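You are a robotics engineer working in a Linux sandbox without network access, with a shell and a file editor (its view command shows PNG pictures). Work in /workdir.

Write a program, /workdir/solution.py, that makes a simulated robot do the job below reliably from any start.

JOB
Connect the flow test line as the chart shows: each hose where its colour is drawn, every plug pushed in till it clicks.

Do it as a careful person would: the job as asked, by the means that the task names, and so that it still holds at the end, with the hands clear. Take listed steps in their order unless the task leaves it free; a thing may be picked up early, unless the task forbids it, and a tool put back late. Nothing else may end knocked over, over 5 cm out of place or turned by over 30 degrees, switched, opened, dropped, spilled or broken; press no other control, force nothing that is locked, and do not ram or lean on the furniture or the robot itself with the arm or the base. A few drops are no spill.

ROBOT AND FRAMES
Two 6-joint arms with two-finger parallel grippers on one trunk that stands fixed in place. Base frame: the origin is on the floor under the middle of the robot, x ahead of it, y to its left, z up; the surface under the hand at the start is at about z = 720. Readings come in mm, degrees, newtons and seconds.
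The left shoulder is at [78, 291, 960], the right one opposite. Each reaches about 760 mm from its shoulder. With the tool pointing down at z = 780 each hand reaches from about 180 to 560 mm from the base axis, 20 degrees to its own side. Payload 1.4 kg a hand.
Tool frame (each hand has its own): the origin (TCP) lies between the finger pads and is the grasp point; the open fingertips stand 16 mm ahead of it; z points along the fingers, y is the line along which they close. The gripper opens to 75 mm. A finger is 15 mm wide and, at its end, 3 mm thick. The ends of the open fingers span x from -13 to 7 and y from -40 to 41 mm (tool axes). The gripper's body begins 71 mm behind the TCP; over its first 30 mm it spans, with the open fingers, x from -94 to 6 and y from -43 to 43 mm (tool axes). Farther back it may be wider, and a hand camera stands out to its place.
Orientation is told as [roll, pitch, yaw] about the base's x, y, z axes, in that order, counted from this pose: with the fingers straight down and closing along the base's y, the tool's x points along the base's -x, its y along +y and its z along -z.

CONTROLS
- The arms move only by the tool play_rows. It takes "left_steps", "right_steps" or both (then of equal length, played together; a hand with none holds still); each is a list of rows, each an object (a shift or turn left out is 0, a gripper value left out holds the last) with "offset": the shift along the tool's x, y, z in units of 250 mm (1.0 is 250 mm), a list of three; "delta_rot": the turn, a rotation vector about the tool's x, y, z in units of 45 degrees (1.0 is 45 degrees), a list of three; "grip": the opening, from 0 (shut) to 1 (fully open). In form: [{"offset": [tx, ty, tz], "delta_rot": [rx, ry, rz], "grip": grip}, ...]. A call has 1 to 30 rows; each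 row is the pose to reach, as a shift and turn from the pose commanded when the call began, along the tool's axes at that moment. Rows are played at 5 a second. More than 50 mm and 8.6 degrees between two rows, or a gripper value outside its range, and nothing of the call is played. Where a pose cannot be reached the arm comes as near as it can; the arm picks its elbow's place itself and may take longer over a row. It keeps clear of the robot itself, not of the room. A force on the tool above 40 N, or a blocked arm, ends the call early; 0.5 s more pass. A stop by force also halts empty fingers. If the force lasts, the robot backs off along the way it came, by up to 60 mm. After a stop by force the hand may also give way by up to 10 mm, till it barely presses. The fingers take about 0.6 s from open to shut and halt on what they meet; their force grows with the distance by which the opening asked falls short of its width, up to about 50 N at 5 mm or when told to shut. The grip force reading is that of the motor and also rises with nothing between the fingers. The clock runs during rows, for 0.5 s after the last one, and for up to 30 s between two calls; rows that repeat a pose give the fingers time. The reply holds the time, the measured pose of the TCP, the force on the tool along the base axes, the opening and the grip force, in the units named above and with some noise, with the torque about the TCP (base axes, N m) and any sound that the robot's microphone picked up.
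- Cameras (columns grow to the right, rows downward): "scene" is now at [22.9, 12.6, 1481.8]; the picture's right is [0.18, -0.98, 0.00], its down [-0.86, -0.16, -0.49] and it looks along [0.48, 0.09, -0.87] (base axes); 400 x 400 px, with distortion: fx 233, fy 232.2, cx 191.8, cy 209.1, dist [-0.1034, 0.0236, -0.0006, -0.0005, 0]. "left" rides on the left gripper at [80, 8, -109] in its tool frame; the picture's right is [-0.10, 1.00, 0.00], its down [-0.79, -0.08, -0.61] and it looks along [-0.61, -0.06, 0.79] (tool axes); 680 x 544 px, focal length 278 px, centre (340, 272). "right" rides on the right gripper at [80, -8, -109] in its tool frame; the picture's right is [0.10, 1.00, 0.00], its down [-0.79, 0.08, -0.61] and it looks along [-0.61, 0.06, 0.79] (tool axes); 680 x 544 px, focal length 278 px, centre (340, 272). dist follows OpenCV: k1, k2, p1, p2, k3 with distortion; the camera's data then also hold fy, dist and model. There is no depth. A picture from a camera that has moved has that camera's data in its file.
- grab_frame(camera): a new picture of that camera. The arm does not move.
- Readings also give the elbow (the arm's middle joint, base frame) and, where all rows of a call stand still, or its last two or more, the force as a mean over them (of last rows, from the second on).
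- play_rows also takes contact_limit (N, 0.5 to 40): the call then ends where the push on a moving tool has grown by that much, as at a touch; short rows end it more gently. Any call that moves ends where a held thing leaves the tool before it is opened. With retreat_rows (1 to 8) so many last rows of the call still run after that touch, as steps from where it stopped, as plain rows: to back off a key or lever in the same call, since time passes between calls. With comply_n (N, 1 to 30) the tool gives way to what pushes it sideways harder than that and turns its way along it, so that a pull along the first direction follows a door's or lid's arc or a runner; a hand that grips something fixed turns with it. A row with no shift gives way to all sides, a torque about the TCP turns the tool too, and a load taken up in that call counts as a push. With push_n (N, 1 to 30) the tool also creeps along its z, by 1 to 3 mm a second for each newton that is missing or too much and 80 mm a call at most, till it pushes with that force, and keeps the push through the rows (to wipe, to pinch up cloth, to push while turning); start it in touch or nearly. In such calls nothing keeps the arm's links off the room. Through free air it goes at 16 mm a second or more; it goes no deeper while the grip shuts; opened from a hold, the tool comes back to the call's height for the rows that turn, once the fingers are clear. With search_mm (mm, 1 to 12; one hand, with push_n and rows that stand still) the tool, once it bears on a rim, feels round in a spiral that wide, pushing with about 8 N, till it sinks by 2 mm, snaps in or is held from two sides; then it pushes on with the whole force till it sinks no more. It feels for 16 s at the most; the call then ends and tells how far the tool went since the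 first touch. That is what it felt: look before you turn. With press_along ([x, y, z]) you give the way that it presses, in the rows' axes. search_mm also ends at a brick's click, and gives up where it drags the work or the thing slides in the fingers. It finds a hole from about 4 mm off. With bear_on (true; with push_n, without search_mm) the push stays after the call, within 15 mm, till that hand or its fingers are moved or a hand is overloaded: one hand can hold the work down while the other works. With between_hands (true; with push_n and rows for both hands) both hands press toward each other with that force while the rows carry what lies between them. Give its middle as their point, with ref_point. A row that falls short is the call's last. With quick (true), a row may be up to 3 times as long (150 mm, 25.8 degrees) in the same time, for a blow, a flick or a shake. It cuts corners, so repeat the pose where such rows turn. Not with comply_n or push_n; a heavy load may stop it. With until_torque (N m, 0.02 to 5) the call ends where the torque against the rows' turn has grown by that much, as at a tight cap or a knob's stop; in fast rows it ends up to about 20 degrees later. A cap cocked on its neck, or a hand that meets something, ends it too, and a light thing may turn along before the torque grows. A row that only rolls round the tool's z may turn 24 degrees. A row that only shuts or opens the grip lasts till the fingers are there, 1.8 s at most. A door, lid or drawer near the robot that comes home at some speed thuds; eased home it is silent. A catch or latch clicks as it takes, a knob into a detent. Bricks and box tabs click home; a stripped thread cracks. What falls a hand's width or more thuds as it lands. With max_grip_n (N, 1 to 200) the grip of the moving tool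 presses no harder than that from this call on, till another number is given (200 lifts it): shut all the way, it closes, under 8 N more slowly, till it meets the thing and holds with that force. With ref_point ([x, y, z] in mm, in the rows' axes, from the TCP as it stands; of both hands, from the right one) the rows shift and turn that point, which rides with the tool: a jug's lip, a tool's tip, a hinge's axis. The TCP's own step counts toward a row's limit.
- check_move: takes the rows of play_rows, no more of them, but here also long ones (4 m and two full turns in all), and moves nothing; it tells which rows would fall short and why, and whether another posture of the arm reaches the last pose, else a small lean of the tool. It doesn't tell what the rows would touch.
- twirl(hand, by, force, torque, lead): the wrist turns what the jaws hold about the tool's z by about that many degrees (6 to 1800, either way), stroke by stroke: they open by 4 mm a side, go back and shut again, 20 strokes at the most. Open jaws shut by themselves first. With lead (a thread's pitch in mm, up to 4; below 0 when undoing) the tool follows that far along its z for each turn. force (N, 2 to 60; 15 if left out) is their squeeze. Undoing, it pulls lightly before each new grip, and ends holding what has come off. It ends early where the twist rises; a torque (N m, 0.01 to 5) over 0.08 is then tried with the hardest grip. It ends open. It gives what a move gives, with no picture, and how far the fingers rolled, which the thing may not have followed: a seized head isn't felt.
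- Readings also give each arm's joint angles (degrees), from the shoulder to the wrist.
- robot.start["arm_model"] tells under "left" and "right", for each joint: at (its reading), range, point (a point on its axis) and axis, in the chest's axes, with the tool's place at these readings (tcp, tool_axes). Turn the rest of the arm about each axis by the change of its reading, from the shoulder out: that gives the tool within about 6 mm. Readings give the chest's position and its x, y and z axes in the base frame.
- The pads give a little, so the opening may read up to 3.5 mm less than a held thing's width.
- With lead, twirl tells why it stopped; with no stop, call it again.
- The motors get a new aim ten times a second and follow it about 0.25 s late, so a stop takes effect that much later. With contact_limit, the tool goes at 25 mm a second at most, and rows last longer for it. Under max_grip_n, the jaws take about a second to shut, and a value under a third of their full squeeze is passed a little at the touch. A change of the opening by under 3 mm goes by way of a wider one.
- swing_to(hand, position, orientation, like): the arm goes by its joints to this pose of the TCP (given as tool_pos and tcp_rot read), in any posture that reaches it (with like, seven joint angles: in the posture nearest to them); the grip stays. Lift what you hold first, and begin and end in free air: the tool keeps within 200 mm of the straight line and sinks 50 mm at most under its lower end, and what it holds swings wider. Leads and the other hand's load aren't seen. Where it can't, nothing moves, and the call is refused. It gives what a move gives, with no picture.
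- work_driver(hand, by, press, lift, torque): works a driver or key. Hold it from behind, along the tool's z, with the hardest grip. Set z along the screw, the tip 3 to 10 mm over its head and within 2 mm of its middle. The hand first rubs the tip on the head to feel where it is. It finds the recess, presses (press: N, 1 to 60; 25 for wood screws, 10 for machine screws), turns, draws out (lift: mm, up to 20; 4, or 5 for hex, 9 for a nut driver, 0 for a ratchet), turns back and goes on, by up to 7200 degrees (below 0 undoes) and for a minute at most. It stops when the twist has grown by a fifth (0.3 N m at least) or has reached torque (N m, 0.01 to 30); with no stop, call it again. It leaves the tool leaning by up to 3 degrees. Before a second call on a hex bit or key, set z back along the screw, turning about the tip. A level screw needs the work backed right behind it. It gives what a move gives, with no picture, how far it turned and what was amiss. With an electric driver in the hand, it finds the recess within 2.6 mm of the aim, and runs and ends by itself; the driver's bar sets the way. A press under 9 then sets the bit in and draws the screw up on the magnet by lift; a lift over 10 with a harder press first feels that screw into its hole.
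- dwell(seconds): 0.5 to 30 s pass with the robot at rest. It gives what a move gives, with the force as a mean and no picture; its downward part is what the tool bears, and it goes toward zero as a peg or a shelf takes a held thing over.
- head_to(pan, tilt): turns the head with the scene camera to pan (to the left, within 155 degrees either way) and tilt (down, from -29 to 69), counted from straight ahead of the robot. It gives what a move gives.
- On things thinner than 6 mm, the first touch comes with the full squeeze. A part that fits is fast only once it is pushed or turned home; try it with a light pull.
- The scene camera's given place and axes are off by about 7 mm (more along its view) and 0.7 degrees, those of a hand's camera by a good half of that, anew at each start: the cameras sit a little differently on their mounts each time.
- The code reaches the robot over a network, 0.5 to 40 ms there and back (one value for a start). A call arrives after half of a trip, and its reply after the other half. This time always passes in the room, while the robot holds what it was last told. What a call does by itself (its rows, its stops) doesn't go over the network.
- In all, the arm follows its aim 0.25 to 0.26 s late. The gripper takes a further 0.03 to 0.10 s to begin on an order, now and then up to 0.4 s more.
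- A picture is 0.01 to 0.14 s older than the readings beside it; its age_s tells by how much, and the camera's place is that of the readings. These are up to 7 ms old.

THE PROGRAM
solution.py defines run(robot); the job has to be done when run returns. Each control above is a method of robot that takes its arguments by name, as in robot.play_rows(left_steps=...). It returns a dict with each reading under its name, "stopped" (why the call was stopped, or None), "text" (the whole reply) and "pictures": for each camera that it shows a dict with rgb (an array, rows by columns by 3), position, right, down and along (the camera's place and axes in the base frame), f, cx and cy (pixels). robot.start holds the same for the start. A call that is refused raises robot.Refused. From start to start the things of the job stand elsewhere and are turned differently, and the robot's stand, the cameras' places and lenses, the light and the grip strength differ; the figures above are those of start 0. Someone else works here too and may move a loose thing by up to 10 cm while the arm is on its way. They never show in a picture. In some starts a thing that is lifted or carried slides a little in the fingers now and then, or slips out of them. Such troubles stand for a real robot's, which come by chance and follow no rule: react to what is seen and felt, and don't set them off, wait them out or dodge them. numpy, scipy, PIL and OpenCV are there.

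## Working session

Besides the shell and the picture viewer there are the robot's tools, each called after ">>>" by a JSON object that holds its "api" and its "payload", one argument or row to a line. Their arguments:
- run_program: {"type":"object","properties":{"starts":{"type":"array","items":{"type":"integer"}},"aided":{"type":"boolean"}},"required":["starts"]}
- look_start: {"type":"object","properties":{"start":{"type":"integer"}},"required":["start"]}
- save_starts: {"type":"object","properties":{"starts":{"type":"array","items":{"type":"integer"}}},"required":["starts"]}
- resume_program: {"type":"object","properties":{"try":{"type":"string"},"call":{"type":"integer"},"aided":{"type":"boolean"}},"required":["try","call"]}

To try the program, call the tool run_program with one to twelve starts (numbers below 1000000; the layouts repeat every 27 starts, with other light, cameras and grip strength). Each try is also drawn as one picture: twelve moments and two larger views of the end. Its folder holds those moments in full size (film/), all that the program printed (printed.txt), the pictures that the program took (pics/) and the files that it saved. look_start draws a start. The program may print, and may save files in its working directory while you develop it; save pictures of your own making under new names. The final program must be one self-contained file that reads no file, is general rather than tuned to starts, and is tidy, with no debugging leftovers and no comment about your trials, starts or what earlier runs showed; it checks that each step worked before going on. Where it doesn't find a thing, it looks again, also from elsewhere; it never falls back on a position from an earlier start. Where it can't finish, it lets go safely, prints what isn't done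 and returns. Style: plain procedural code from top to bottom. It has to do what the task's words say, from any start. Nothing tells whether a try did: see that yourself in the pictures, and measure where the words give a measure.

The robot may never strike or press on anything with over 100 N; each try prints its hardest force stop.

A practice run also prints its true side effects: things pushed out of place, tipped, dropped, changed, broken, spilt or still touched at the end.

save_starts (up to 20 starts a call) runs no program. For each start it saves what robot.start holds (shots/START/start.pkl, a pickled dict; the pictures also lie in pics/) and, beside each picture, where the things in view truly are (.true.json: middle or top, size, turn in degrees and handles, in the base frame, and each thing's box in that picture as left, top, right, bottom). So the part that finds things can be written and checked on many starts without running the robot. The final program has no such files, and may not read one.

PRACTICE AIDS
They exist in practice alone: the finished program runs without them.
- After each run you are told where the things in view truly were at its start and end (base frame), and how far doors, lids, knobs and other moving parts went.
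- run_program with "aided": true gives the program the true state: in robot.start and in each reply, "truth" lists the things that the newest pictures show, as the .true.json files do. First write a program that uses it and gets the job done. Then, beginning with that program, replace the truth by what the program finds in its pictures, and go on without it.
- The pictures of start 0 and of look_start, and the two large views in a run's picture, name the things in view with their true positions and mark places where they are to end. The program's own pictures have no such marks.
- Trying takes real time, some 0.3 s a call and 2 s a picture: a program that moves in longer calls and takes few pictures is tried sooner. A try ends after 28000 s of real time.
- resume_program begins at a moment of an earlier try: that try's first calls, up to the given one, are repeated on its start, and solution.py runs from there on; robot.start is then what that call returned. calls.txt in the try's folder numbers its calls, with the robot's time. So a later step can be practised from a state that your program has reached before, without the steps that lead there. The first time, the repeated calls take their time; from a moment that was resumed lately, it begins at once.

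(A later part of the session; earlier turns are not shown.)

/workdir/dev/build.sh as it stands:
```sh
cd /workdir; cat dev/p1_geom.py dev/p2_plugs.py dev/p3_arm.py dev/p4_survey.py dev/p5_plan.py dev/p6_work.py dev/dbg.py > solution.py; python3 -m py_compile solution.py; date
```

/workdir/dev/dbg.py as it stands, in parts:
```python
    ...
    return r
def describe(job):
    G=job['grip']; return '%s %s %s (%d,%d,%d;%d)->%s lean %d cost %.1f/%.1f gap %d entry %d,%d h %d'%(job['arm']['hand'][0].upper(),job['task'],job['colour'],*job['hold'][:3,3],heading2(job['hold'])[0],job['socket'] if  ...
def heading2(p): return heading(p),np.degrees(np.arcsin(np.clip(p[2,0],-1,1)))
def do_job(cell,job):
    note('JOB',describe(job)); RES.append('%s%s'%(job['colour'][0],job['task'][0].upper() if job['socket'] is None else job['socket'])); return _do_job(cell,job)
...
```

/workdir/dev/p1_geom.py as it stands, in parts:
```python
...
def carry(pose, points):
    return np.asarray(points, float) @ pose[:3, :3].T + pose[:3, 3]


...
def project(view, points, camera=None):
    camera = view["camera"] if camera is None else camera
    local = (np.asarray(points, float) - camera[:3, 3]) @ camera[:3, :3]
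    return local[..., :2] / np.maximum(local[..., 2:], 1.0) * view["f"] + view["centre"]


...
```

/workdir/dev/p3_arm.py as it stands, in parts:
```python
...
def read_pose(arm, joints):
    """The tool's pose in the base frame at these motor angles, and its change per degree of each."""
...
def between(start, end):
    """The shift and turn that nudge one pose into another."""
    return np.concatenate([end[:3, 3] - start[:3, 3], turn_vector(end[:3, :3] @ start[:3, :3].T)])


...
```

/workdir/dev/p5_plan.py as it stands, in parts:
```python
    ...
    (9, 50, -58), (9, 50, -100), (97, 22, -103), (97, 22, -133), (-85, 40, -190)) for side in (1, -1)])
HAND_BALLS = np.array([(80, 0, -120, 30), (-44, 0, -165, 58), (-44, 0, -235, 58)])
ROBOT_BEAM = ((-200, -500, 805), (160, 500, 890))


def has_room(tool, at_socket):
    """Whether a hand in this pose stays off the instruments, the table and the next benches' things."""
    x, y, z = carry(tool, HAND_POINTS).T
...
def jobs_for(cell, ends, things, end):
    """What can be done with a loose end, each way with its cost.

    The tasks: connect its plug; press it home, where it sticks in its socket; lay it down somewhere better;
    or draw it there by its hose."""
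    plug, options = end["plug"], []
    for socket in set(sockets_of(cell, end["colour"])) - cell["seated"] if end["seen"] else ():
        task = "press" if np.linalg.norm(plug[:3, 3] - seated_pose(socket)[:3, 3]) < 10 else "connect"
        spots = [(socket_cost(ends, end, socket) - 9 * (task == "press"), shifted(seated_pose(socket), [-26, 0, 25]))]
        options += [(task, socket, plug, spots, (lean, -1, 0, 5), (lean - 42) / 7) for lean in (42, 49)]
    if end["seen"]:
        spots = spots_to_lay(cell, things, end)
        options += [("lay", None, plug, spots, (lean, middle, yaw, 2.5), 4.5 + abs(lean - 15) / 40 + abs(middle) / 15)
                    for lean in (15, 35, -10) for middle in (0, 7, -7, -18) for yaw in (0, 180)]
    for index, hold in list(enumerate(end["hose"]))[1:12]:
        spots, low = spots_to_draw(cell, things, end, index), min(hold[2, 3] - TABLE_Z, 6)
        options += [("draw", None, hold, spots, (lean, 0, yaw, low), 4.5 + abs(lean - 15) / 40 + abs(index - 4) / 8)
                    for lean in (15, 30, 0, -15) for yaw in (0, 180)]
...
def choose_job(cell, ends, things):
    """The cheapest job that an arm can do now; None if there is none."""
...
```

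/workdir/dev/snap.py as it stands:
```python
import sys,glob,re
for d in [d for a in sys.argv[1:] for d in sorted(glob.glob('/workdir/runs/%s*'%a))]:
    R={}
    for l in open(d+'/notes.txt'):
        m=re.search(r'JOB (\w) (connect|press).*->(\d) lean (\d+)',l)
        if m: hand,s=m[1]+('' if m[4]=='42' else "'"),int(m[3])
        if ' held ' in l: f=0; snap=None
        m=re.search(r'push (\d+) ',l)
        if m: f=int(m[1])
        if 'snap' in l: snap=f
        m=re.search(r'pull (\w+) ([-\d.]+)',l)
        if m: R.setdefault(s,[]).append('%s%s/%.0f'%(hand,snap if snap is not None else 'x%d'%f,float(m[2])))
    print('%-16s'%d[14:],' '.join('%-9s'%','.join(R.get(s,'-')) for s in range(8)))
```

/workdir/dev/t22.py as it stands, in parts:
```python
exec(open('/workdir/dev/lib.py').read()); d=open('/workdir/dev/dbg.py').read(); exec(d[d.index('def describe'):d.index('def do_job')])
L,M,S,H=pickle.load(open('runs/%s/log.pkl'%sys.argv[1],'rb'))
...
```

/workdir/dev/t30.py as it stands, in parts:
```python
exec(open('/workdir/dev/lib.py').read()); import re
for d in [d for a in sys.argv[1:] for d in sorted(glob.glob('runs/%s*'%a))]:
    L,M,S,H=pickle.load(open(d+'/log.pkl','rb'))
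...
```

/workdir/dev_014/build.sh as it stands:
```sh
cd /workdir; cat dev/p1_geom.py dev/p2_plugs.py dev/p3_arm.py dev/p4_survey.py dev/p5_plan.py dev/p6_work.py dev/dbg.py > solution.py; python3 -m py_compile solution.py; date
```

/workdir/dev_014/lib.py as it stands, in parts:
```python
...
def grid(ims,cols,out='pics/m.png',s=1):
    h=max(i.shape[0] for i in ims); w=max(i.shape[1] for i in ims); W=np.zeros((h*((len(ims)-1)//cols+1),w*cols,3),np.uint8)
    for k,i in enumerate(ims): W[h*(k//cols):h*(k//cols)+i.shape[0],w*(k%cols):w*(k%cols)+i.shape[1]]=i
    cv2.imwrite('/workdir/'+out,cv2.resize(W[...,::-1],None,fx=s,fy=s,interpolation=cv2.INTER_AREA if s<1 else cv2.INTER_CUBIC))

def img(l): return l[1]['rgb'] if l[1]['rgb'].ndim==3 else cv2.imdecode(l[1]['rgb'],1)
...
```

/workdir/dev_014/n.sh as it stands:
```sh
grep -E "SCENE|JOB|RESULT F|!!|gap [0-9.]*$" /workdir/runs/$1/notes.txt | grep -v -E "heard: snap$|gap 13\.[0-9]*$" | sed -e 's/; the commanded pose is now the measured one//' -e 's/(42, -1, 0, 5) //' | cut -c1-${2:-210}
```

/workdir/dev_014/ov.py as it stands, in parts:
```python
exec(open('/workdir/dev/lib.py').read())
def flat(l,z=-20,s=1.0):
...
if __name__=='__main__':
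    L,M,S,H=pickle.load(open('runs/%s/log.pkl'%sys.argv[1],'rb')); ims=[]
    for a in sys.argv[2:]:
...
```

```bash
cd /workdir; python3 - <<'E'
def sub(f,a,b):
    s=open(f).read(); assert s.count(a)==1,(f,a,s.count(a))
    open(f,'w').write(s.replace(a,b))
sub('dev/p5_plan.py','(lean, -1, 0, 5), (lean - 42) / 7) for lean in (42, 49)]','(lean, -2, 0, 5), cost) for lean, cost in PLUGGING_LEANS]')
sub('dev/p5_plan.py','ROBOT_BEAM = ((-200, -500, 805), (160, 500, 890))\n','''ROBOT_BEAM = ((-200, -500, 805), (160, 500, 890))

# Leans for plugging in, with their costs: a steep hand comes near the instruments' tops, a flat one near the table.
PLUGGING_LEANS = ((46, 0.0), (50, 0.8), (42, 1.2))
''')
E
cat > dev/t31.py <<'E'
exec(open('/workdir/dev/lib.py').read()); d=open('/workdir/dev/dbg.py').read(); exec(d[d.index('def describe'):d.index('def do_job')])
import collections; C=collections.Counter(); tag=lambda j:'none' if j is None else j['task']+('%d'%round(np.degrees(np.arcsin(-j['grip'][2,0]))) if j['socket'] is not None else '')
for f in [f for a in sys.argv[1:] for f in sorted(glob.glob('runs/%s*'%a))]:
    S=[pickle.loads(s) for s in pickle.load(open(f+'/log.pkl','rb'))[2]]
    for a,b in zip(S,S[1:]):
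        k=len(a[1]['tried'])
        if len(b[1]['tried'])>k: C[tag(b[1]['tried'][k]),tag(choose_job(*a[1:]))]+=1
print(C)
E
python3 dev/t31.py 017 015_start30 015_start36 015_start40; bash dev/n.sh 017_start53 | sed -n '/SCENE 7/,$p' | cut -c1-200; python3 dev/ov.py 017_start53 7 8 9 10 11 12 13 14 15
```

```text
Counter({('connect42', 'connect46'): 49, ('draw', 'draw'): 16, ('connect49', 'connect46'): 4, ('lay', 'lay'): 3, ('connect42', 'connect42'): 1, ('draw', 'connect46'): 1})
  330 SCENE 7 call 242 seated (0, 2, 3, 5, 6, 7) y(-148,-194,-32;-33,-3) y(-118,-146,-31;-33,2)
  333 JOB R connect yellow (-148,-194,-32;-33)->4 lean 42 cost 1.4/3.2 gap 23 entry 0,0 h 53
  335 !! play_rows right hand out of reach, approached as far as the arm can: row 7 (row 7: the arm would meet the robot's body; short by 4.0 mm and 0.0 degrees)
  336 !! follow failed pick_up [ 0.2  6.1  2.1 -8.5  0.3  0.1]
  338 RESULT False
  343 SCENE 8 call 253 seated (0, 2, 3, 5, 6, 7) y(-148,-194,-32;-35,-7) y(-118,-147,-31;-32,2)
  346 JOB R connect yellow (-148,-194,-32;-35)->4 lean 42 cost 3.4/5.1 gap 23 entry 0,0 h 74
  350 !! play_rows right hand out of reach, approached as far as the arm can: row 2 (row 2: the arm would meet the robot's body; short by 5.0 mm and 1.0 degrees)
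  351 !! follow failed pick_up [ 1.   1.9  1.5 -4.7  1.5 -0.8]
  353 !! play_rows right hand out of reach, approached as far as the arm can: row 2 (row 2: the arm would meet the robot's body; short by 8.0 mm and 0.0 degrees)
  353 !! refused swing_to it found no way there; nothing moved
  353 !! follow failed let_go [ 0.3 -1.4 -0.3  2.   0.   0.3]
  353 RESULT False
  353 !! refused swing_to it found no way there; nothing moved
  360 SCENE 9 call 269 seated (0, 2, 3, 5, 6, 7) y(-118,-147,-32;-33,1) y(-148,-194,-32;-33,0)
  363 JOB R lay yellow (-148,-194,-32;-33)->(-110,-90;0) lean 15 cost 5.3/6.1 gap 23 entry 0,0 h 35
  383 SCENE 10 call 288 seated (0, 2, 3, 5, 6, 7) y(-113,-91,-32;1,-4) y(-124,-136,-32;-41,2)
  387 JOB L connect yellow (-113,-91,-32;1)->4 lean 42 cost 0.0/0.0 gap 28 entry 0,0 h 52
  424 SCENE 11 call 321 seated (0, 2, 3, 4, 5, 6, 7) y(-53,-80,-33;-74,13)
  428 JOB L draw yellow (-115,23,-37;-59)->(-190,68;-47) lean 30 cost 8.6/5.0 gap 28 entry 10,52 h 35
  438 gap 0.0
  440 RESULT False
  448 SCENE 12 call 337 seated (0, 2, 3, 4, 5, 6, 7) y(-22,-55,-32;-42,0)
  453 JOB L draw yellow (-92,4,-36;-39)->(-167,-70;7) lean 15 cost 11.1/8.4 gap 28 entry 0,0 h 37
  460 gap 4.4
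  462 !! follow failed carry_over [ 0.7  0.3 -0.3 -0.3 -4.   1.6]
  465 RESULT False
  471 SCENE 13 call 355 seated (0, 2, 3, 4, 5, 6, 7) y(-19,-35,-32;-27,-3)
  475 JOB L draw yellow (-128,20,-35;-32)->(-173,50;-34) lean 15 cost 6.7/3.0 gap 25 entry -16,10 h 35
  483 gap 4.1
  494 SCENE 14 call 372 seated (0, 2, 3, 4, 5, 6, 7) y(-42,50,-32;13,-1)
  497 JOB L draw yellow (-149,26,-37;10)->(-194,56;-4) lean 0 cost 6.1/1.0 gap 28 entry -19,-3 h 35
  503 gap 3.7
  513 SCENE 15 call 387 seated (0, 2, 3, 4, 5, 6, 7) y(-144,119,-32;68,-2)
  517 JOB L connect yellow (-144,119,-32;68)->1 lean 42 cost 7.3/-1.0 gap 23 entry -33,13 h 40
  526 gap 0.0
  528 RESULT False
  537 SCENE 16 call 403 seated (0, 2, 3, 4, 5, 6, 7) y(-112,104,-32;53,-2)
  541 JOB L connect yellow (-112,104,-32;53)->1 lean 42 cost 1.0/-7.2 gap 28 entry 0,0 h 40
```

View /workdir/pics/m.png

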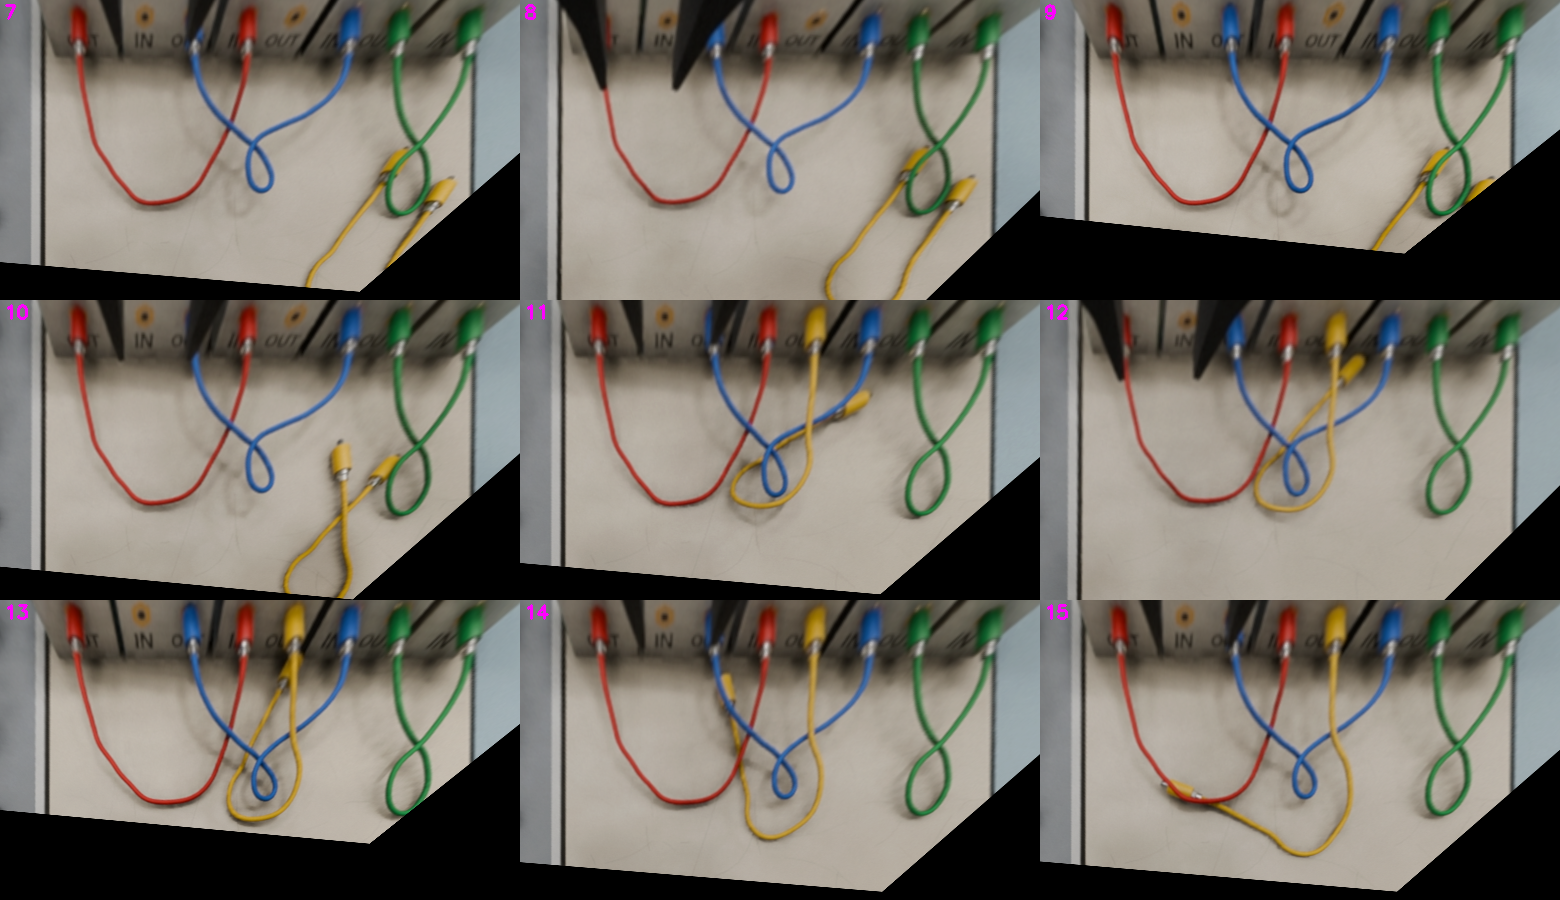

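```bash
cd /workdir; grep -l "robot's body" runs/01*/notes.txt; cat > dev/t32.py <<'E'
exec(open('/workdir/dev/lib.py').read())
good=[];bad=[]
for f in sorted(glob.glob('runs/01[3457]*')):
    L,M,S,H=pickle.load(open(f+'/log.pkl','rb')); A={a['hand']:a for a in pickle.loads(S[0])[1]['arms']}; body="robot's body" in open(f+'/notes.txt').read()
    for m in M:
        a=A[m[2]]; fail=np.abs(m[4][-1]-m[8]).max()>1.9
        for q in (m[4][-1:] if fail else m[4]):
            b=carry(read_pose(a,q)[0],HAND_BALLS[:,:3]); d=np.linalg.norm(b-np.clip(b,*ROBOT_BEAM),axis=1)-HAND_BALLS[:,3]
            if fail and body and m[1] in('pick_up','let_go'): bad.append((f[5:],m[1],m[2],q,b,d))
            if not fail: good.append((f[5:],m[1],m[2],q,b,d))
for x in bad: print(*x[:4],x[4].round().ravel(),x[5])
print('good nearest')
for key in (lambda x:x[5][0],lambda x:x[5][2],lambda x:-x[3][2],lambda x:x[3][1]):
    seen=set()
    for x in sorted(good,key=key):
        if x[0] not in seen and len(seen)<4: seen.add(x[0]); print(*x[:4],x[4].round().ravel(),x[5])
    print()
print(a['limits'],a['points'])
E
python3 dev/t32.py
```

```text
runs/014_start38/notes.txt
runs/017_start53/notes.txt
014_start38 pick_up right [ 44.1  23.7 143.6 -19.2 106.3  25.4] [ 187. -124.  804.  260. -107.  912.  221. -117.  969.] [-2.7 44.7 42.1]
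014_start38 let_go right [ 45.1  12.6 142.3  -5.4 107.3  27.4] [ 180. -123.  849.  254. -106.  957.  215. -116. 1014.] [-10.5  57.3  78. ]
014_start38 pick_up left [ 27.   29.6 132.9  -5.4 123.9  49.1] [278. 131. 791. 337. 160. 905. 299. 135. 958.] [ 88.6 119.8  97.2]
017_start53 pick_up right [ 48.9  23.3 130.   20.2 125.4  79.5] [193. -37. 826. 255. -77. 935. 221. -55. 992.] [ 3.1 47.5 60.7]
017_start53 pick_up right [ 48.8  27.2 131.3  15.1 124.7  78.9] [191. -38. 806. 255. -79. 914. 220. -57. 972.] [ 0.9 39.7 43.5]
017_start53 let_go right [ 48.7  19.3 129.   27.1 123.2  80.8] [ 188.  -38.  851.  254.  -80.  957.  222.  -59. 1015.] [-2.3 57.3 81.9]
good nearest
014_start48 let_go right [ 43.   28.2 120.3  25.9  87.   43.9] [ 180.  -67.  891.  303.  -74.  940.  300.  -82. 1010.] [ -9.7  93.1 126.3]
014_start38 travel right [ 44.7   7.5 140.    1.4 106.9  27. ] [ 182. -123.  875.  256. -107.  983.  217. -117. 1040.] [ -8.   75.8 102.9]
017_start53 let_go right [ 49.6  12.2 126.   36.4 125.3  80.5] [ 186.  -39.  892.  249.  -79. 1000.  215.  -57. 1057.] [ -3.7  83.9 118.1]
017_start45 let_go left [ 41.9  29.5 118.3  28.4  88.7  40.7] [ 188.   75.  890.  310.   75.  939.  308.   80. 1009.] [ -1.9 100.3 132. ]

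014_start51 pick_up right [ 57.6  38.8 119.4   2.  130.   62.7] [195.  16. 772. 252.   1. 890. 204.  10. 940.] [18.7 33.8  8.9]
015_start36 pick_up left [ 21.1  26.2 162.4 -50.1  87.3  -0.2] [196. 246. 774. 255. 225. 890. 213. 244. 942.] [17.8 37.4 16.4]
017_start45 pick_up right [ 42.1  27.3 148.3 -31.1 112.8  24.5] [ 194. -140.  778.  256. -124.  893.  210. -129.  946.] [13.3 37.8 16.9]
014_start38 carry_over right [ 47.9  29.  139.1 -18.7 113.8  35.3] [189. -88. 787. 259. -81. 899. 216. -87. 954.] [ 4.1 40.9 26.7]

014_start48 carry_over right [  2.9  17.  163.9 -38.1  71.9 -22.4] [ 204. -323.  792.  259. -290.  907.  220. -313.  960.] [15.9 42.1 33.7]
015_start36 carry_over left [ 21.1  17.6 162.8 -42.2  87.3  -0.2] [195. 246. 794. 254. 225. 910. 212. 245. 962.] [ 6.9 38.2 30.9]
017_start45 let_go left [ 19.7   9.3 160.5 -25.4  81.8 -11.8] [196. 271. 819. 257. 229. 928. 222. 252. 985.] [ 6.3 46.  55.4]
015_start30 pick_up right [ 26.1  22.2 151.8 -34.   97.5  11.6] [ 223. -199.  795.  287. -189.  910.  243. -200.  963.] [33.9 70.7 52.3]

014_start48 travel right [ 12.7 -22.5 136.6  28.2  96.6  16.6] [ 199. -238.  988.  268. -253. 1099.  225. -255. 1154.] [ 75.5 177.7 214.2]
015_start30 travel right [ 13.3 -19.4 132.3  34.4  98.3  18.7] [ 198. -234. 1000.  276. -250. 1106.  237. -248. 1164.] [ 86.2 186.6 226.4]
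014_start33 travel right [ 15.1 -19.2 130.3  36.1  99.3  21.1] [ 200. -224. 1008.  276. -242. 1114.  237. -241. 1172.] [ 94.5 194.5 234.4]
017_start45 travel right [  7.1 -18.8 126.3  45.6  97.   12.2] [ 191. -263. 1029.  279. -273. 1126.  247. -268. 1188.] [112.1 206.5 252.6]

[[-146.5  -86.5    3.5  -86.5    3.5 -116.5]
 [ 171.5  116.5  173.5   86.5  176.5  116.5]] [[  60.  -300.   -40.9]
 [  74.  -285.7    0. ]
 [ 138.5 -220.   247.4]
 [ 313.6  -41.8  282.3]
 [ 341.6  -13.3  208.5]
 [ 313.8  -41.1  173. ]]
```

```bash
cd /workdir; sed -i 's/(80, 0, -120, 30)/(80, 0, -120, 41)/' dev/p5_plan.py; python3 dev/t31.py 017_start53 017_start45 015_start36 014_start38 014_start48; bash dev/build.sh
```

```text
Counter({('connect42', 'connect46'): 33, ('draw', 'draw'): 13, ('connect49', 'connect46'): 4, ('connect42', 'lay'): 2, ('connect42', 'connect42'): 2, ('lay', 'lay'): 1, ('connect42', 'draw'): 1, ('connect49', 'connect50'): 1, ('lay', 'draw'): 1})
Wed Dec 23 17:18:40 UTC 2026
```

>>> {"api": "run_program", "payload": {
  "starts": [45,35,37,53,38,123456,63,78],
  "aided": true
}}

```text
start 45: the program ran to its end; ended at 556 s after 426 calls; force stops 0; side effects: none; picture: runs/018_start45/film.png
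truly, at the start (base frame, mm): red hose middle [268.0, 149.0, 724.0]; red hose plug middle [372.0, 152.0, 727.0], turned -104.0 degrees; red hose plug middle [359.0, 98.0, 727.0], turned -104.0 degrees; yellow hose middle [234.0, -107.0, 724.0]; yellow hose plug middle [331.0, -69.0, 727.0], turned -84.0 degrees; yellow hose plug middle [337.0, -124.0, 727.0], turned -84.0 degrees; blue hose middle [318.0, 239.0, 724.0]; blue hose plug middle [419.0, 263.0, 727.0], turned -92.0 degrees; blue hose plug middle [417.0, 207.0, 727.0], turned -92.0 degrees; green hose middle [312.0, 11.0, 724.0]; green hose plug middle [417.0, 18.0, 727.0], turned -102.0 degrees; green hose plug middle [405.0, -37.0, 727.0], turned -102.0 degrees; valve knob middle [295.0, 365.0, 730.0], turned -90.0 degrees; rotameter head middle [385.0, 390.0, 737.0], turned -90.0 degrees; guard sleeve middle [495.0, 380.0, 785.0], turned -90.0 degrees; poppet middle [475.0, -285.0, 731.0], turned -90.0 degrees
truly, at the end (base frame, mm): red hose middle [357.0, 174.0, 744.0]; red hose plug middle [451.0, 254.0, 760.0], turned -86.0 degrees; red hose plug middle [451.0, 100.0, 759.0], turned -92.0 degrees; yellow hose middle [356.0, 123.0, 742.0]; yellow hose plug middle [452.0, 194.0, 759.0], turned -90.0 degrees; yellow hose plug middle [452.0, 55.0, 760.0], turned -90.0 degrees; blue hose middle [370.0, 76.0, 742.0]; blue hose plug middle [451.0, 5.0, 759.0], turned -94.0 degrees; blue hose plug middle [451.0, 148.0, 759.0], turned -83.0 degrees; green hose middle [359.0, -77.0, 747.0]; green hose plug middle [452.0, -105.0, 760.0], turned -91.0 degrees; green hose plug middle [451.0, -41.0, 760.0], turned -89.0 degrees; rotameter head middle [385.0, 390.0, 737.0], turned -90.0 degrees; valve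 knob middle [295.0, 365.0, 730.0], turned -90.0 degrees; guard sleeve middle [495.0, 380.0, 785.0], turned -90.0 degrees; seal hood middle [295.0, 520.0, 730.0], turned -90.0 degrees
g6 g7 b2 b5 r0 r3 yL y4 yD yD! yD yD y1! y1! yD y1

start 35: the program ran to its end; ended at 413 s after 324 calls; force stops 0; side effects: none; picture: runs/018_start35/film.png
truly, at the start (base frame, mm): red hose middle [314.0, 108.0, 724.0]; red hose plug middle [405.0, 157.0, 727.0], turned -78.0 degrees; red hose plug middle [417.0, 102.0, 727.0], turned -78.0 degrees; yellow hose middle [311.0, -77.0, 724.0]; yellow hose plug middle [411.0, -49.0, 727.0], turned -90.0 degrees; yellow hose plug middle [411.0, -105.0, 727.0], turned -90.0 degrees; blue hose middle [321.0, 258.0, 724.0]; blue hose plug middle [425.0, 265.0, 727.0], turned -102.0 degrees; blue hose plug middle [414.0, 210.0, 727.0], turned -102.0 degrees; green hose middle [366.0, -1.0, 724.0]; green hose plug middle [458.0, 48.0, 727.0], turned -78.0 degrees; green hose plug middle [470.0, -7.0, 727.0], turned -77.0 degrees; valve knob middle [345.0, 365.0, 730.0], turned -90.0 degrees; rotameter head middle [435.0, 390.0, 737.0], turned -90.0 degrees; guard sleeve middle [545.0, 380.0, 785.0], turned -90.0 degrees; seal hood middle [345.0, 520.0, 730.0], turned -90.0 degrees
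truly, at the end (base frame, mm): red hose middle [408.0, 176.0, 739.0]; red hose plug middle [501.0, 255.0, 759.0], turned -89.0 degrees; red hose plug middle [501.0, 99.0, 759.0], turned -91.0 degrees; yellow hose middle [422.0, 128.0, 754.0]; yellow hose plug middle [502.0, 56.0, 760.0], turned -92.0 degrees; yellow hose plug middle [501.0, 193.0, 761.0], turned -87.0 degrees; blue hose middle [406.0, 76.0, 744.0]; blue hose plug middle [502.0, 150.0, 760.0], turned -89.0 degrees; blue hose plug middle [502.0, 4.0, 760.0], turned -91.0 degrees; green hose middle [410.0, -76.0, 744.0]; green hose plug middle [501.0, -104.0, 760.0], turned -92.0 degrees; green hose plug middle [501.0, -41.0, 760.0], turned -88.0 degrees; valve knob middle [345.0, 365.0, 730.0], turned -90.0 degrees; seal hood middle [345.0, 520.0, 730.0], turned -90.0 degrees; rotameter head middle [435.0, 390.0, 737.0], turned -90.0 degrees; guard sleeve middle [545.0, 380.0, 785.0], turned -90.0 degrees
r3 r0 g6 g7 b2 bD b5 y4 yD y1

start 37: the program ran to its end; ended at 368 s after 286 calls; force stops 0; side effects: none; picture: runs/018_start37/film.png
truly, at the start (base frame, mm): red hose middle [326.0, 135.0, 724.0]; red hose plug middle [422.0, 169.0, 727.0], turned -95.0 degrees; red hose plug middle [417.0, 114.0, 727.0], turned -95.0 degrees; yellow hose middle [272.0, -8.0, 724.0]; yellow hose plug middle [378.0, 16.0, 727.0], turned -90.0 degrees; yellow hose plug middle [367.0, -43.0, 728.0], turned -93.0 degrees; blue hose middle [252.0, 193.0, 723.0]; blue hose plug middle [356.0, 185.0, 727.0], turned -110.0 degrees; blue hose plug middle [336.0, 132.0, 728.0], turned -110.0 degrees; green hose middle [367.0, -53.0, 724.0]; green hose plug middle [466.0, -20.0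, 727.0], turned -88.0 degrees; green hose plug middle [469.0, -76.0, 727.0], turned -87.0 degrees; valve knob middle [345.0, 365.0, 730.0], turned -90.0 degrees; rotameter head middle [435.0, 390.0, 737.0], turned -90.0 degrees; guard sleeve middle [545.0, 380.0, 785.0], turned -90.0 degrees; poppet middle [525.0, -285.0, 731.0], turned -90.0 degrees
truly, at the end (base frame, mm): red hose middle [413.0, 162.0, 746.0]; red hose plug middle [502.0, 254.0, 760.0], turned -87.0 degrees; red hose plug middle [502.0, 100.0, 760.0], turned -92.0 degrees; yellow hose middle [424.0, 132.0, 752.0]; yellow hose plug middle [502.0, 55.0, 760.0], turned -91.0 degrees; yellow hose plug middle [502.0, 193.0, 760.0], turned -87.0 degrees; blue hose middle [422.0, 84.0, 746.0]; blue hose plug middle [501.0, 5.0, 760.0], turned -93.0 degrees; blue hose plug middle [502.0, 149.0, 760.0], turned -89.0 degrees; green hose middle [403.0, -73.0, 744.0]; green hose plug middle [502.0, -40.0, 760.0], turned -90.0 degrees; green hose plug middle [502.0, -105.0, 760.0], turned -90.0 degrees; valve knob middle [345.0, 365.0, 730.0], turned -90.0 degrees; rotameter head middle [435.0, 390.0, 737.0], turned -90.0 degrees; seal hood middle [345.0, 520.0, 730.0], turned -90.0 degrees; guard sleeve middle [545.0, 380.0, 785.0], turned -90.0 degrees
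r0 r3 g7 g6 b2 b5 y4 y1

start 53: the program ran to its end; ended at 395 s after 305 calls; force stops 0; side effects: none; picture: runs/018_start53/film.png
truly, at the start (base frame, mm): red hose middle [301.0, 150.0, 724.0]; red hose plug middle [405.0, 143.0, 727.0], turned -109.0 degrees; red hose plug middle [387.0, 91.0, 727.0], turned -109.0 degrees; yellow hose middle [247.0, -39.0, 724.0]; yellow hose plug middle [347.0, -71.0, 727.0], turned -123.0 degrees; yellow hose plug middle [316.0, -118.0, 727.0], turned -123.0 degrees; blue hose middle [321.0, 250.0, 724.0]; blue hose plug middle [425.0, 264.0, 727.0], turned -98.0 degrees; blue hose plug middle [417.0, 209.0, 727.0], turned -98.0 degrees; green hose middle [301.0, 52.0, 724.0]; green hose plug middle [405.0, 39.0, 727.0], turned -112.0 degrees; green hose plug middle [384.0, -12.0, 727.0], turned -112.0 degrees; valve knob middle [295.0, 365.0, 730.0], turned -90.0 degrees; rotameter head middle [385.0, 390.0, 737.0], turned -90.0 degrees; guard sleeve middle [495.0, 380.0, 785.0], turned -90.0 degrees; seal hood middle [295.0, 520.0, 730.0], turned -90.0 degrees
truly, at the end (base frame, mm): red hose middle [359.0, 177.0, 740.0]; red hose plug middle [452.0, 255.0, 760.0], turned -90.0 degrees; red hose plug middle [452.0, 99.0, 760.0], turned -90.0 degrees; yellow hose middle [371.0, 123.0, 754.0]; yellow hose plug middle [452.0, 55.0, 760.0], turned -91.0 degrees; yellow hose plug middle [452.0, 194.0, 760.0], turned -89.0 degrees; blue hose middle [370.0, 79.0, 749.0]; blue hose plug middle [452.0, 4.0, 760.0], turned -91.0 degrees; blue hose plug middle [451.0, 149.0, 759.0], turned -87.0 degrees; green hose middle [360.0, -76.0, 745.0]; green hose plug middle [452.0, -105.0,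 760.0], turned -91.0 degrees; green hose plug middle [452.0, -40.0, 760.0], turned -89.0 degrees; valve knob middle [295.0, 365.0, 730.0], turned -90.0 degrees; rotameter head middle [385.0, 390.0, 737.0], turned -90.0 degrees; seal hood middle [295.0, 520.0, 730.0], turned -90.0 degrees; guard sleeve middle [495.0, 380.0, 785.0], turned -90.0 degrees
g6 g7 b2 b5 r3 rD r0 y4 y1

start 38: the program ran to its end; ended at 422 s after 331 calls; force stops 0; side effects: none; picture: runs/018_start38/film.png
truly, at the start (base frame, mm): red hose middle [264.0, 25.0, 724.0]; red hose plug middle [348.0, 87.0, 727.0], turned -69.0 degrees; red hose plug middle [368.0, 35.0, 727.0], turned -69.0 degrees; yellow hose middle [236.0, -140.0, 724.0]; yellow hose plug middle [325.0, -86.0, 728.0], turned -74.0 degrees; yellow hose plug middle [342.0, -141.0, 727.0], turned -76.0 degrees; blue hose middle [267.0, 157.0, 724.0]; blue hose plug middle [368.0, 184.0, 727.0], turned -91.0 degrees; blue hose plug middle [367.0, 128.0, 727.0], turned -91.0 degrees; green hose middle [320.0, -76.0, 724.0]; green hose plug middle [421.0, -51.0, 727.0], turned -92.0 degrees; green hose plug middle [419.0, -107.0, 727.0], turned -92.0 degrees; valve knob middle [295.0, 315.0, 730.0], turned -90.0 degrees; rotameter head middle [385.0, 340.0, 737.0], turned -90.0 degrees; guard sleeve middle [495.0, 330.0, 785.0], turned -90.0 degrees; poppet middle [475.0, -335.0, 731.0], turned -90.0 degrees
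truly, at the end (base frame, mm): red hose middle [358.0, 122.0, 740.0]; red hose plug middle [450.0, 204.0, 759.0], turned -88.0 degrees; red hose plug middle [452.0, 49.0, 760.0], turned -91.0 degrees; yellow hose middle [382.0, 90.0, 759.0]; yellow hose plug middle [452.0, 143.0, 761.0], turned -83.0 degrees; yellow hose plug middle [452.0, 6.0, 760.0], turned -93.0 degrees; blue hose middle [373.0, 28.0, 746.0]; blue hose plug middle [452.0, -46.0, 760.0], turned -91.0 degrees; blue hose plug middle [452.0, 99.0, 760.0], turned -89.0 degrees; green hose middle [360.0, -119.0, 746.0]; green hose plug middle [451.0, -154.0, 760.0], turned -93.0 degrees; green hose plug middle [452.0, -90.0, 760.0], turned -89.0 degrees; seal hood middle [295.0, 470.0, 730.0], turned -90.0 degrees; rotameter head middle [385.0, 340.0, 737.0], turned -90.0 degrees; valve knob middle [295.0, 315.0, 730.0], turned -90.0 degrees; float rest middle [300.0, 545.0, 732.0], turned -90.0 degrees
r3 r0 g6 g7 b2 b5 yL y4 yD y1

start 123456: the program ran to its end; ended at 390 s after 310 calls; force stops 0; side effects: none; picture: runs/018_start123456/film.png
truly, at the start (base frame, mm): red hose middle [299.0, 7.0, 724.0]; red hose plug middle [393.0, 52.0, 727.0], turned -80.0 degrees; red hose plug middle [403.0, -3.0, 727.0], turned -80.0 degrees; yellow hose middle [286.0, -216.0, 724.0]; yellow hose plug middle [366.0, -150.0, 727.0], turned -66.0 degrees; yellow hose plug middle [389.0, -201.0, 727.0], turned -66.0 degrees; blue hose middle [367.0, 152.0, 724.0]; blue hose plug middle [471.0, 158.0, 727.0], turned -102.0 degrees; blue hose plug middle [459.0, 103.0, 727.0], turned -102.0 degrees; green hose middle [299.0, -77.0, 724.0]; green hose plug middle [398.0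, -43.0, 727.0], turned -86.0 degrees; green hose plug middle [401.0, -99.0, 727.0], turned -86.0 degrees; seal hood middle [345.0, 420.0, 730.0], turned -90.0 degrees; float rest middle [350.0, 495.0, 732.0], turned -90.0 degrees; rotameter foot middle [460.0, 496.0, 745.0], turned -90.0 degrees; valve knob middle [345.0, 265.0, 730.0], turned -90.0 degrees
truly, at the end (base frame, mm): red hose middle [408.0, 77.0, 745.0]; red hose plug middle [502.0, 155.0, 759.0], turned -89.0 degrees; red hose plug middle [502.0, -1.0, 760.0], turned -91.0 degrees; yellow hose middle [420.0, 22.0, 750.0]; yellow hose plug middle [502.0, -45.0, 760.0], turned -91.0 degrees; yellow hose plug middle [502.0, 94.0, 760.0], turned -89.0 degrees; blue hose middle [422.0, -20.0, 744.0]; blue hose plug middle [502.0, -95.0, 760.0], turned -92.0 degrees; blue hose plug middle [501.0, 49.0, 760.0], turned -87.0 degrees; green hose middle [411.0, -178.0, 743.0]; green hose plug middle [502.0, -205.0, 760.0], turned -90.0 degrees; green hose plug middle [502.0, -140.0, 759.0], turned -89.0 degrees; seal hood middle [345.0, 420.0, 730.0], turned -90.0 degrees; valve knob middle [345.0, 265.0, 730.0], turned -90.0 degrees; rotameter head middle [435.0, 290.0, 737.0], turned -90.0 degrees; rotameter foot middle [460.0, 496.0, 745.0], turned -90.0 degrees
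b2 b5 r0 r3 y4 y1 g6 gD g7

start 63: the program ran to its end; ended at 417 s after 323 calls; force stops 0; side effects: none; picture: runs/018_start63/film.png
truly, at the start (base frame, mm): red hose middle [315.0, 149.0, 724.0]; red hose plug middle [419.0, 154.0, 727.0], turned -103.0 degrees; red hose plug middle [406.0, 99.0, 727.0], turned -103.0 degrees; yellow hose middle [312.0, -61.0, 724.0]; yellow hose plug middle [416.0, -58.0, 727.0], turned -104.0 degrees; yellow hose plug middle [403.0, -112.0, 727.0], turned -104.0 degrees; blue hose middle [255.0, 257.0, 724.0]; blue hose plug middle [358.0, 239.0, 727.0], turned -116.0 degrees; blue hose plug middle [334.0, 188.0, 727.0], turned -115.0 degrees; green hose middle [288.0, 32.0, 724.0]; green hose plug middle [393.0, 40.0, 727.0], turned -101.0 degrees; green hose plug middle [382.0, -15.0, 727.0], turned -101.0 degrees; valve knob middle [295.0, 365.0, 730.0], turned -90.0 degrees; rotameter head middle [385.0, 390.0, 737.0], turned -90.0 degrees; guard sleeve middle [495.0, 380.0, 785.0], turned -90.0 degrees; poppet middle [475.0, -285.0, 731.0], turned -90.0 degrees
truly, at the end (base frame, mm): red hose middle [357.0, 171.0, 745.0]; red hose plug middle [451.0, 253.0, 759.0], turned -86.0 degrees; red hose plug middle [452.0, 99.0, 760.0], turned -90.0 degrees; yellow hose middle [373.0, 123.0, 743.0]; yellow hose plug middle [451.0, 56.0, 759.0], turned -95.0 degrees; yellow hose plug middle [451.0, 192.0, 760.0], turned -86.0 degrees; blue hose middle [364.0, 90.0, 758.0]; blue hose plug middle [452.0, 4.0, 760.0], turned -91.0 degrees; blue hose plug middle [452.0, 150.0, 759.0], turned -89.0 degrees; green hose middle [360.0, -79.0, 746.0]; green hose plug middle [452.0, -105.0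, 760.0], turned -90.0 degrees; green hose plug middle [451.0, -41.0, 760.0], turned -87.0 degrees; rotameter head middle [385.0, 390.0, 737.0], turned -90.0 degrees; valve knob middle [295.0, 365.0, 730.0], turned -90.0 degrees; seal hood middle [295.0, 520.0, 730.0], turned -90.0 degrees; guard sleeve middle [495.0, 380.0, 785.0], turned -90.0 degrees
r0 r3 y4 y1 g6 g7! g7 bL b2 b5

start 78: the program ran to its end; ended at 462 s after 323 calls; force stops 0; side effects: none; picture: runs/018_start78/film.png
truly, at the start (base frame, mm): red hose middle [297.0, 138.0, 724.0]; red hose plug middle [400.0, 156.0, 727.0], turned -95.0 degrees; red hose plug middle [394.0, 101.0, 727.0], turned -96.0 degrees; yellow hose middle [258.0, -83.0, 724.0]; yellow hose plug middle [362.0, -69.0, 727.0], turned -98.0 degrees; yellow hose plug middle [354.0, -124.0, 727.0], turned -98.0 degrees; blue hose middle [210.0, 146.0, 725.0]; blue hose plug middle [308.0, 182.0, 727.0], turned -85.0 degrees; blue hose plug middle [312.0, 126.0, 728.0], turned -87.0 degrees; green hose middle [250.0, 30.0, 724.0]; green hose plug middle [354.0, 38.0, 727.0], turned -101.0 degrees; green hose plug middle [343.0, -17.0, 727.0], turned -101.0 degrees; valve knob middle [295.0, 365.0, 730.0], turned -90.0 degrees; rotameter head middle [385.0, 390.0, 737.0], turned -90.0 degrees; guard sleeve middle [495.0, 380.0, 785.0], turned -90.0 degrees; seal hood middle [295.0, 520.0, 730.0], turned -90.0 degrees
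truly, at the end (base frame, mm): red hose middle [323.0, 200.0, 727.0]; red hose plug middle [395.0, 290.0, 728.0], turned -53.0 degrees; red hose plug middle [435.0, 182.0, 727.0], turned -82.0 degrees; yellow hose middle [261.0, -84.0, 724.0]; yellow hose plug middle [365.0, -77.0, 728.0], turned -100.0 degrees; yellow hose plug middle [356.0, -125.0, 728.0], turned -97.0 degrees; blue hose middle [219.0, 152.0, 724.0]; blue hose plug middle [310.0, 191.0, 728.0], turned -82.0 degrees; blue hose plug middle [320.0, 169.0, 728.0], turned -66.0 degrees; green hose middle [360.0, -74.0, 747.0]; green hose plug middle [452.0, -105.0, 760.0], turned -91.0 degrees; green hose plug middle [452.0, -40.0, 760.0], turned -90.0 degrees; rotameter head middle [385.0, 390.0, 737.0], turned -90.0 degrees; valve knob middle [295.0, 365.0, 730.0], turned -90.0 degrees; seal hood middle [295.0, 520.0, 730.0], turned -90.0 degrees; guard sleeve middle [495.0, 380.0, 785.0], turned -90.0 degrees
Not done: the red plug is not seated in socket 1 from the left.
Not done: the yellow plug is not seated in socket 2 from the left.
Not done: the blue plug is not seated in socket 3 from the left.
Not done: the red plug is not seated in socket 4 from the left.
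Not done: the yellow plug is not seated in socket 5 from the left.
Not done: the blue plug is not seated in socket 6 from the left.
r0! r3! r0! g7 g6 r3! r0! r3! r3! r3! r3! r3! r0! r0! bL! bL! r0!
```

```bash
cd /workdir; python3 dev/snap.py 018; sed -n 1,62p runs/018_start78/notes.txt | cut -c1-200; python3 - <<'E'
exec(open('/workdir/dev/lib.py').read())
for f in sorted(glob.glob('runs/01[458]*')):
    L,M,S,H=pickle.load(open(f+'/log.pkl','rb')); A={a['hand']:a for a in pickle.loads(S[0])[1]['arms']}
    print('%-16s'%f[5:],between(L[0][2],A['right']['mount']),between([l for l in L if l[0]=='survey'][-1][2],A['left']['mount']))
E
```

```text
018_start123456  L'25/12   R'25/13   L'25/11   L'25/14   R'25/12   R'25/10   R'25/11   R'25/12  
018_start35      L'29/10   L'29/10   L'25/12   L'25/10   L'25/11   L'25/10   R'25/10   R'25/11  
018_start37      L'25/10   L'25/10   L'25/11   L'25/10   L'25/11   L'25/7    R'25/9    R'25/11  
018_start38      L'25/10   L'25/12   L'25/11   L'25/10   R'25/11   L'25/9    R'25/9    R'25/8   
018_start45      L'25/11   L'25/11   L'25/10   L'25/13   L'25/12   L'25/9    R'25/12   R'25/9   
018_start53      L'25/12   L'25/17   L'25/10   L'25/12   L'25/6    L'25/7    R'25/11   R'25/9   
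018_start63      L'29/10   L'29/11   L'25/11   L'25/11   L'25/10   L'25/8    R'13/9    R'25/10  
018_start78      -         -         -         -         -         -         R'25/9    R'25/10  
    5 pic 0 survey right None [0. 0. 0.]
    7 pic 1 survey right None [0. 0. 0.]
   14 pic 2 survey left None [0. 0. 0.]
   16 pic 3 survey left None [0. 0. 0.]
   18 pic 4 find_chart left None [0. 0. 0.]
   23 pic 5 look_down left (51, 50, 0.11) [-9.7  1.6  1.2]
   25 pic 6 look_over left (40, 39, 0.13) [ 2.7  1.5 -2. ]
   28 pic 7 look_over right (48, 48, 0.11) [-4.1  1.4  1.3]
   28 SCENE 0 call 22 seated () r(-64,79,-32;-4,-2) r(-70,23,-32;-4,-1) y(-102,-145,-32;-8,0) y(-110,-201,-32;-9,-1) g(-121,-93,-32;-10,0) g(-111,-38,-32;-10,0) b(-152,49,-31;2,-6) b(-156,104,-32;6,-4
   33 JOB L connect red (-64,79,-32;-4)->0 lean 46 cost 0.0/-0.1 gap 28 entry 0,0 h 55
   35 pic 8 check_hold left (56, 54, 0.12) [ 4.1 -0.9  4.2]
   35 hover [0.94] [ 1.3 -0.1 -0.5 -0.  -0.4 -0.2]
   38 down [ 1.7 -1.4  2.  -0.3 -0.2  0.2]
   38 down [-1.4  1.1 -0.5  0.1  0.3 -0.1]
   40 gap 12.4
   44 pic 9 see_held left (30, 30, 0.11) [ 0.5 -2.3 -0.2]
   44 held [ 0.1  0.1  0.7 -0.  -1.3  0. ] [0.05]
   50 RESULT False
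   53 pic 10 look_down left (58, 57, 0.12) [-5.   1.9 -3.7]
   55 pic 11 look_over left (29, 29, 0.12) [-1.2 -1.4 -1. ]
   58 pic 12 look_over right (39, 39, 0.13) [ 0.4 -0.3 -0.5]
   58 SCENE 1 call 44 seated () r(-59,52,-32;-16,-3) r(-79,184,-32;21,-1) y(-102,-145,-32;-9,-1) y(-110,-201,-32;-9,-2) g(-121,-93,-33;-11,-1) g(-111,-38,-32;-11,0) b(-154,107,-32;2,8) b(-150,84,-31;2
   63 JOB L connect red (-59,52,-32;-16)->3 lean 46 cost 0.1/-0.3 gap 28 entry 0,0 h 67
   66 pic 13 check_hold left (49, 47, 0.12) [ 3.3 -1.   4. ]
   66 hover [0.94] [ 1.4 -0.6 -0.3 -0.2 -0.4 -1.9]
   68 down [-1.5  0.8 -1.4  0.2  0.2  0.3]
   70 down [ 1.4 -0.3  0.2 -0.2  0.2  0.4]
   71 gap 0.0
   73 RESULT False
   76 pic 14 look_down left (52, 51, 0.11) [-2.3  0.7 -2.9]
   77 pic 15 look_over left (60, 57, 0.09) [ 2.9 -0.2  1.4]
   80 pic 16 look_over right (52, 52, 0.11) [0.3 0.1 1.3]
   80 SCENE 2 call 60 seated () r(-54,58,-32;-11,-1) r(-77,184,-32;22,-1) y(-102,-145,-32;-8,0) y(-110,-201,-32;-8,0) g(-110,-38,-32;-10,0) g(-121,-93,-32;-10,0) b(-148,83,-31;22,-4) b(-155,107,-31;3,
   85 JOB L connect red (-77,184,-32;22)->0 lean 46 cost 0.2/0.2 gap 28 entry 0,0 h 41
   87 pic 17 check_hold left (22, 22, 0.17) [3.6 1.8 3.1]
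   87 hover [0.93] [ 1.4  0.6 -0.4  0.  -0.1 -1.3]
   89 down [-0.8 -0.3 -1.9 -0.1  0.2  0.1]
   90 down [ 0.9  0.3  1.2  0.4  0.1 -0.1]
   91 gap 6.4
   94 RESULT False
   96 pic 18 look_down left (51, 50, 0.11) [-5.6 -0.8 -4.4]
   98 pic 19 look_over left (39, 39, 0.12) [ 0.5 -2.3  0.5]
  101 pic 20 look_over right (47, 47, 0.12) [-0.2  0.1 -0.4]
  101 SCENE 3 call 75 seated () r(-53,58,-32;-11,-2) r(-75,193,-32;28,-3) y(-102,-145,-32;-8,0) y(-110,-201,-32;-9,-1) g(-121,-93,-32;-10,0) g(-111,-38,-32;-11,0) b(-155,107,-32;3,-2) b(-148,83,-31;23
  105 JOB R connect green (-111,-38,-32;-11)->7 lean 46 cost 0.7/1.9 gap 28 entry 3,17 h 56
  107 pic 21 check_hold right (45, 44, 0.06) [ 2.5  0.1 -0.2]
  107 hover [0.91] [-0.   0.2 -0.4  0.1  0.6 -0.3]
  109 down [0.9 0.  0.8 0.2 0.  0.1]
  111 down [-1.5 -2.4 -0.5 -0.2  0.3 -0.2]
  112 gap 13.2
  118 pic 22 see_held right (26, 26, 0.12) [0.7 0.8 1.7]
  118 held [-0.1  0.1  0.   0.  -0.   0.1] [0.75]
  118    vs truth [-0.6  0.5  0.5] 0.3
  121 pic 23 enter_socket right (25, 23, 0.13) [0.4 0.4 0.7]
  122   line -6 [-6.6 -0.7 -0.8]
  122   line -4.5 [-6.4 -1.2 -1.8]
  123   line -3 [-2.6  0.1 -0.3]
  124   in 0 [ 0.4  0.3 -0. ]
  125   in 3 [1.3 0.3 0.1]
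  125   in 6 [ 2.5  0.5 -0.1]
  127   push 13 [4.3 0.2 1.6]
  129   push 25 [5.2 0.7 1. ]
014_start29      [-1.  -0.8  3.6  0.1  0.   0. ] [-4.8 -0.9  5.7 -0.2 -0.1  0.3]
014_start33      [ 4.7 -4.1 -1.2  0.2  0.2  0.1] [-5.1 -1.3  6.   0.  -0.1  0. ]
014_start38      [-2.2 -0.3  4.3  0.1  0.  -0.1] [ 4.1  3.6 -4.2 -0.   0.1 -0.2]
014_start44      [-6.3 -3.7  3.5  0.3 -0.2 -0.1] [-0.2 -0.3  1.8  0.2  0.  -0.3]
014_start48      [-1.   0.6 -0.7 -0.1 -0.1  0.2] [-0.2 -3.1  0.8  0.   0.   0.2]
014_start50      [ 2.3 -0.7 -0.9  0.1  0.1 -0.1] [ 3.5 -3.3  4.1  0.1  0.2  0.2]
014_start51      [ 1.9 -3.3  0.9  0.4  0.1 -0.4] [-0.4 -0.5 -0.2 -0.1 -0.   0.2]
014_start52      [-0.6 -4.6 -1.2  0.2 -0.1  0.1] [ 1.3  1.5  3.9  0.2  0.1 -0.4]
015_start30      [ 4.  -0.5 -2.   0.2  0.1 -0.3] [ 4.6 -1.6 -3.5 -0.   0.1  0.2]
015_start32      [ 0.9 -1.8  3.3  0.   0.1  0.1] [-5.5 -3.3  4.2  0.4 -0.1 -0.4]
015_start35      [ 0.5  0.2  2.6  0.1  0.1 -0.1] [-2.3  2.7  5.6 -0.1  0.  -0.2]
015_start36      [ 0.7 -0.   4.7  0.1  0.1 -0.1] [ 4.  -2.3 -2.2  0.3  0.1 -0.3]
015_start37      [ 3.8 -1.4 -0.8  0.3  0.1 -0.4] [-1.1 -3.5  9.9  0.   0.2  0.2]
015_start39      [ 0.2 -3.4  3.3  0.2  0.1 -0. ] [-0.5 -3.6  2.   0.2  0.   0. ]
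015_start40      [ 1.5  1.2  0.6 -0.1  0.1  0. ] [ 2.1  2.6  0.3 -0.3  0.1  0.3]
015_start41      [ 3.7  2.4 -2.  -0.2  0.1  0. ] [ 3.  -1.4  3.  -0.   0.2  0.2]
018_start123456  [-3.3  2.6  5.9 -0.2  0.   0.1] [-5.   1.   2.9 -0.1 -0.1  0. ]
018_start35      [ 0.5  0.2  2.6  0.1  0.1 -0.1] [-2.4  2.7  5.8 -0.1  0.  -0.1]
018_start37      [ 3.6 -1.2 -0.2  0.3  0.1 -0.3] [-1.  -3.5  9.9  0.1  0.2  0.1]
018_start38      [-2.2 -0.3  4.3  0.1  0.  -0.1] [ 4.1  3.6 -4.3 -0.   0.1 -0.2]
018_start45      [-6.2 -5.5  1.1  2.  -0.2 -3.1] [ 1.9 -0.1  2.1  0.2  0.1 -0.4]
018_start53      [ 0.4  2.6  2.8 -0.   0.1 -0.2] [ 0.1 -0.   1.7  0.3  0.  -0.5]
018_start63      [-1.   0.4 -1.4  0.1 -0.1 -0.2] [ 0.2  0.8  3.1 -0.1  0.1  0. ]
018_start78      [-2.7  1.7  3.4 -0.1 -0.   0.1] [0. 0. 0. 0. 0. 0.]
```

```bash
cd /workdir; cat > dev/t33.py <<'E'
exec(open('/workdir/dev/lib.py').read())
ims=[]
for f,hand in (('018_start78','left'),('018_start45','right'),('018_start37','left')):
    L,M,S,H=pickle.load(open('runs/'+f+'/log.pkl','rb')); A={a['hand']:a for a in pickle.loads(S[0])[1]['arms']}
    ls=L[:2] if hand=='right' else L[2:4]
    P=[cv2.imread('runs/%s/pics/000_%s.png'%(f,hand))[...,::-1]]+[img(l) for l in ls]
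    tips=np.array([(6.5,y,15.5) for y in (39,-39)])
    for im in P:
        im=cv2.resize(np.ascontiguousarray(im[230:400,200:480]),None,fx=2,fy=2,interpolation=cv2.INTER_CUBIC)
        for m,c in ((ls[0][2],(255,0,0)),(A[hand]['mount'],(0,255,0))):
            for p in project(ls[0][1],tips,m): cv2.circle(im,tuple(int(round(v)) for v in (p-(200,230))*2+.5),2,c,-1)
        ims.append(im)
grid(ims,3)
E
python3 dev/t33.py
```

```text
(no output)
```

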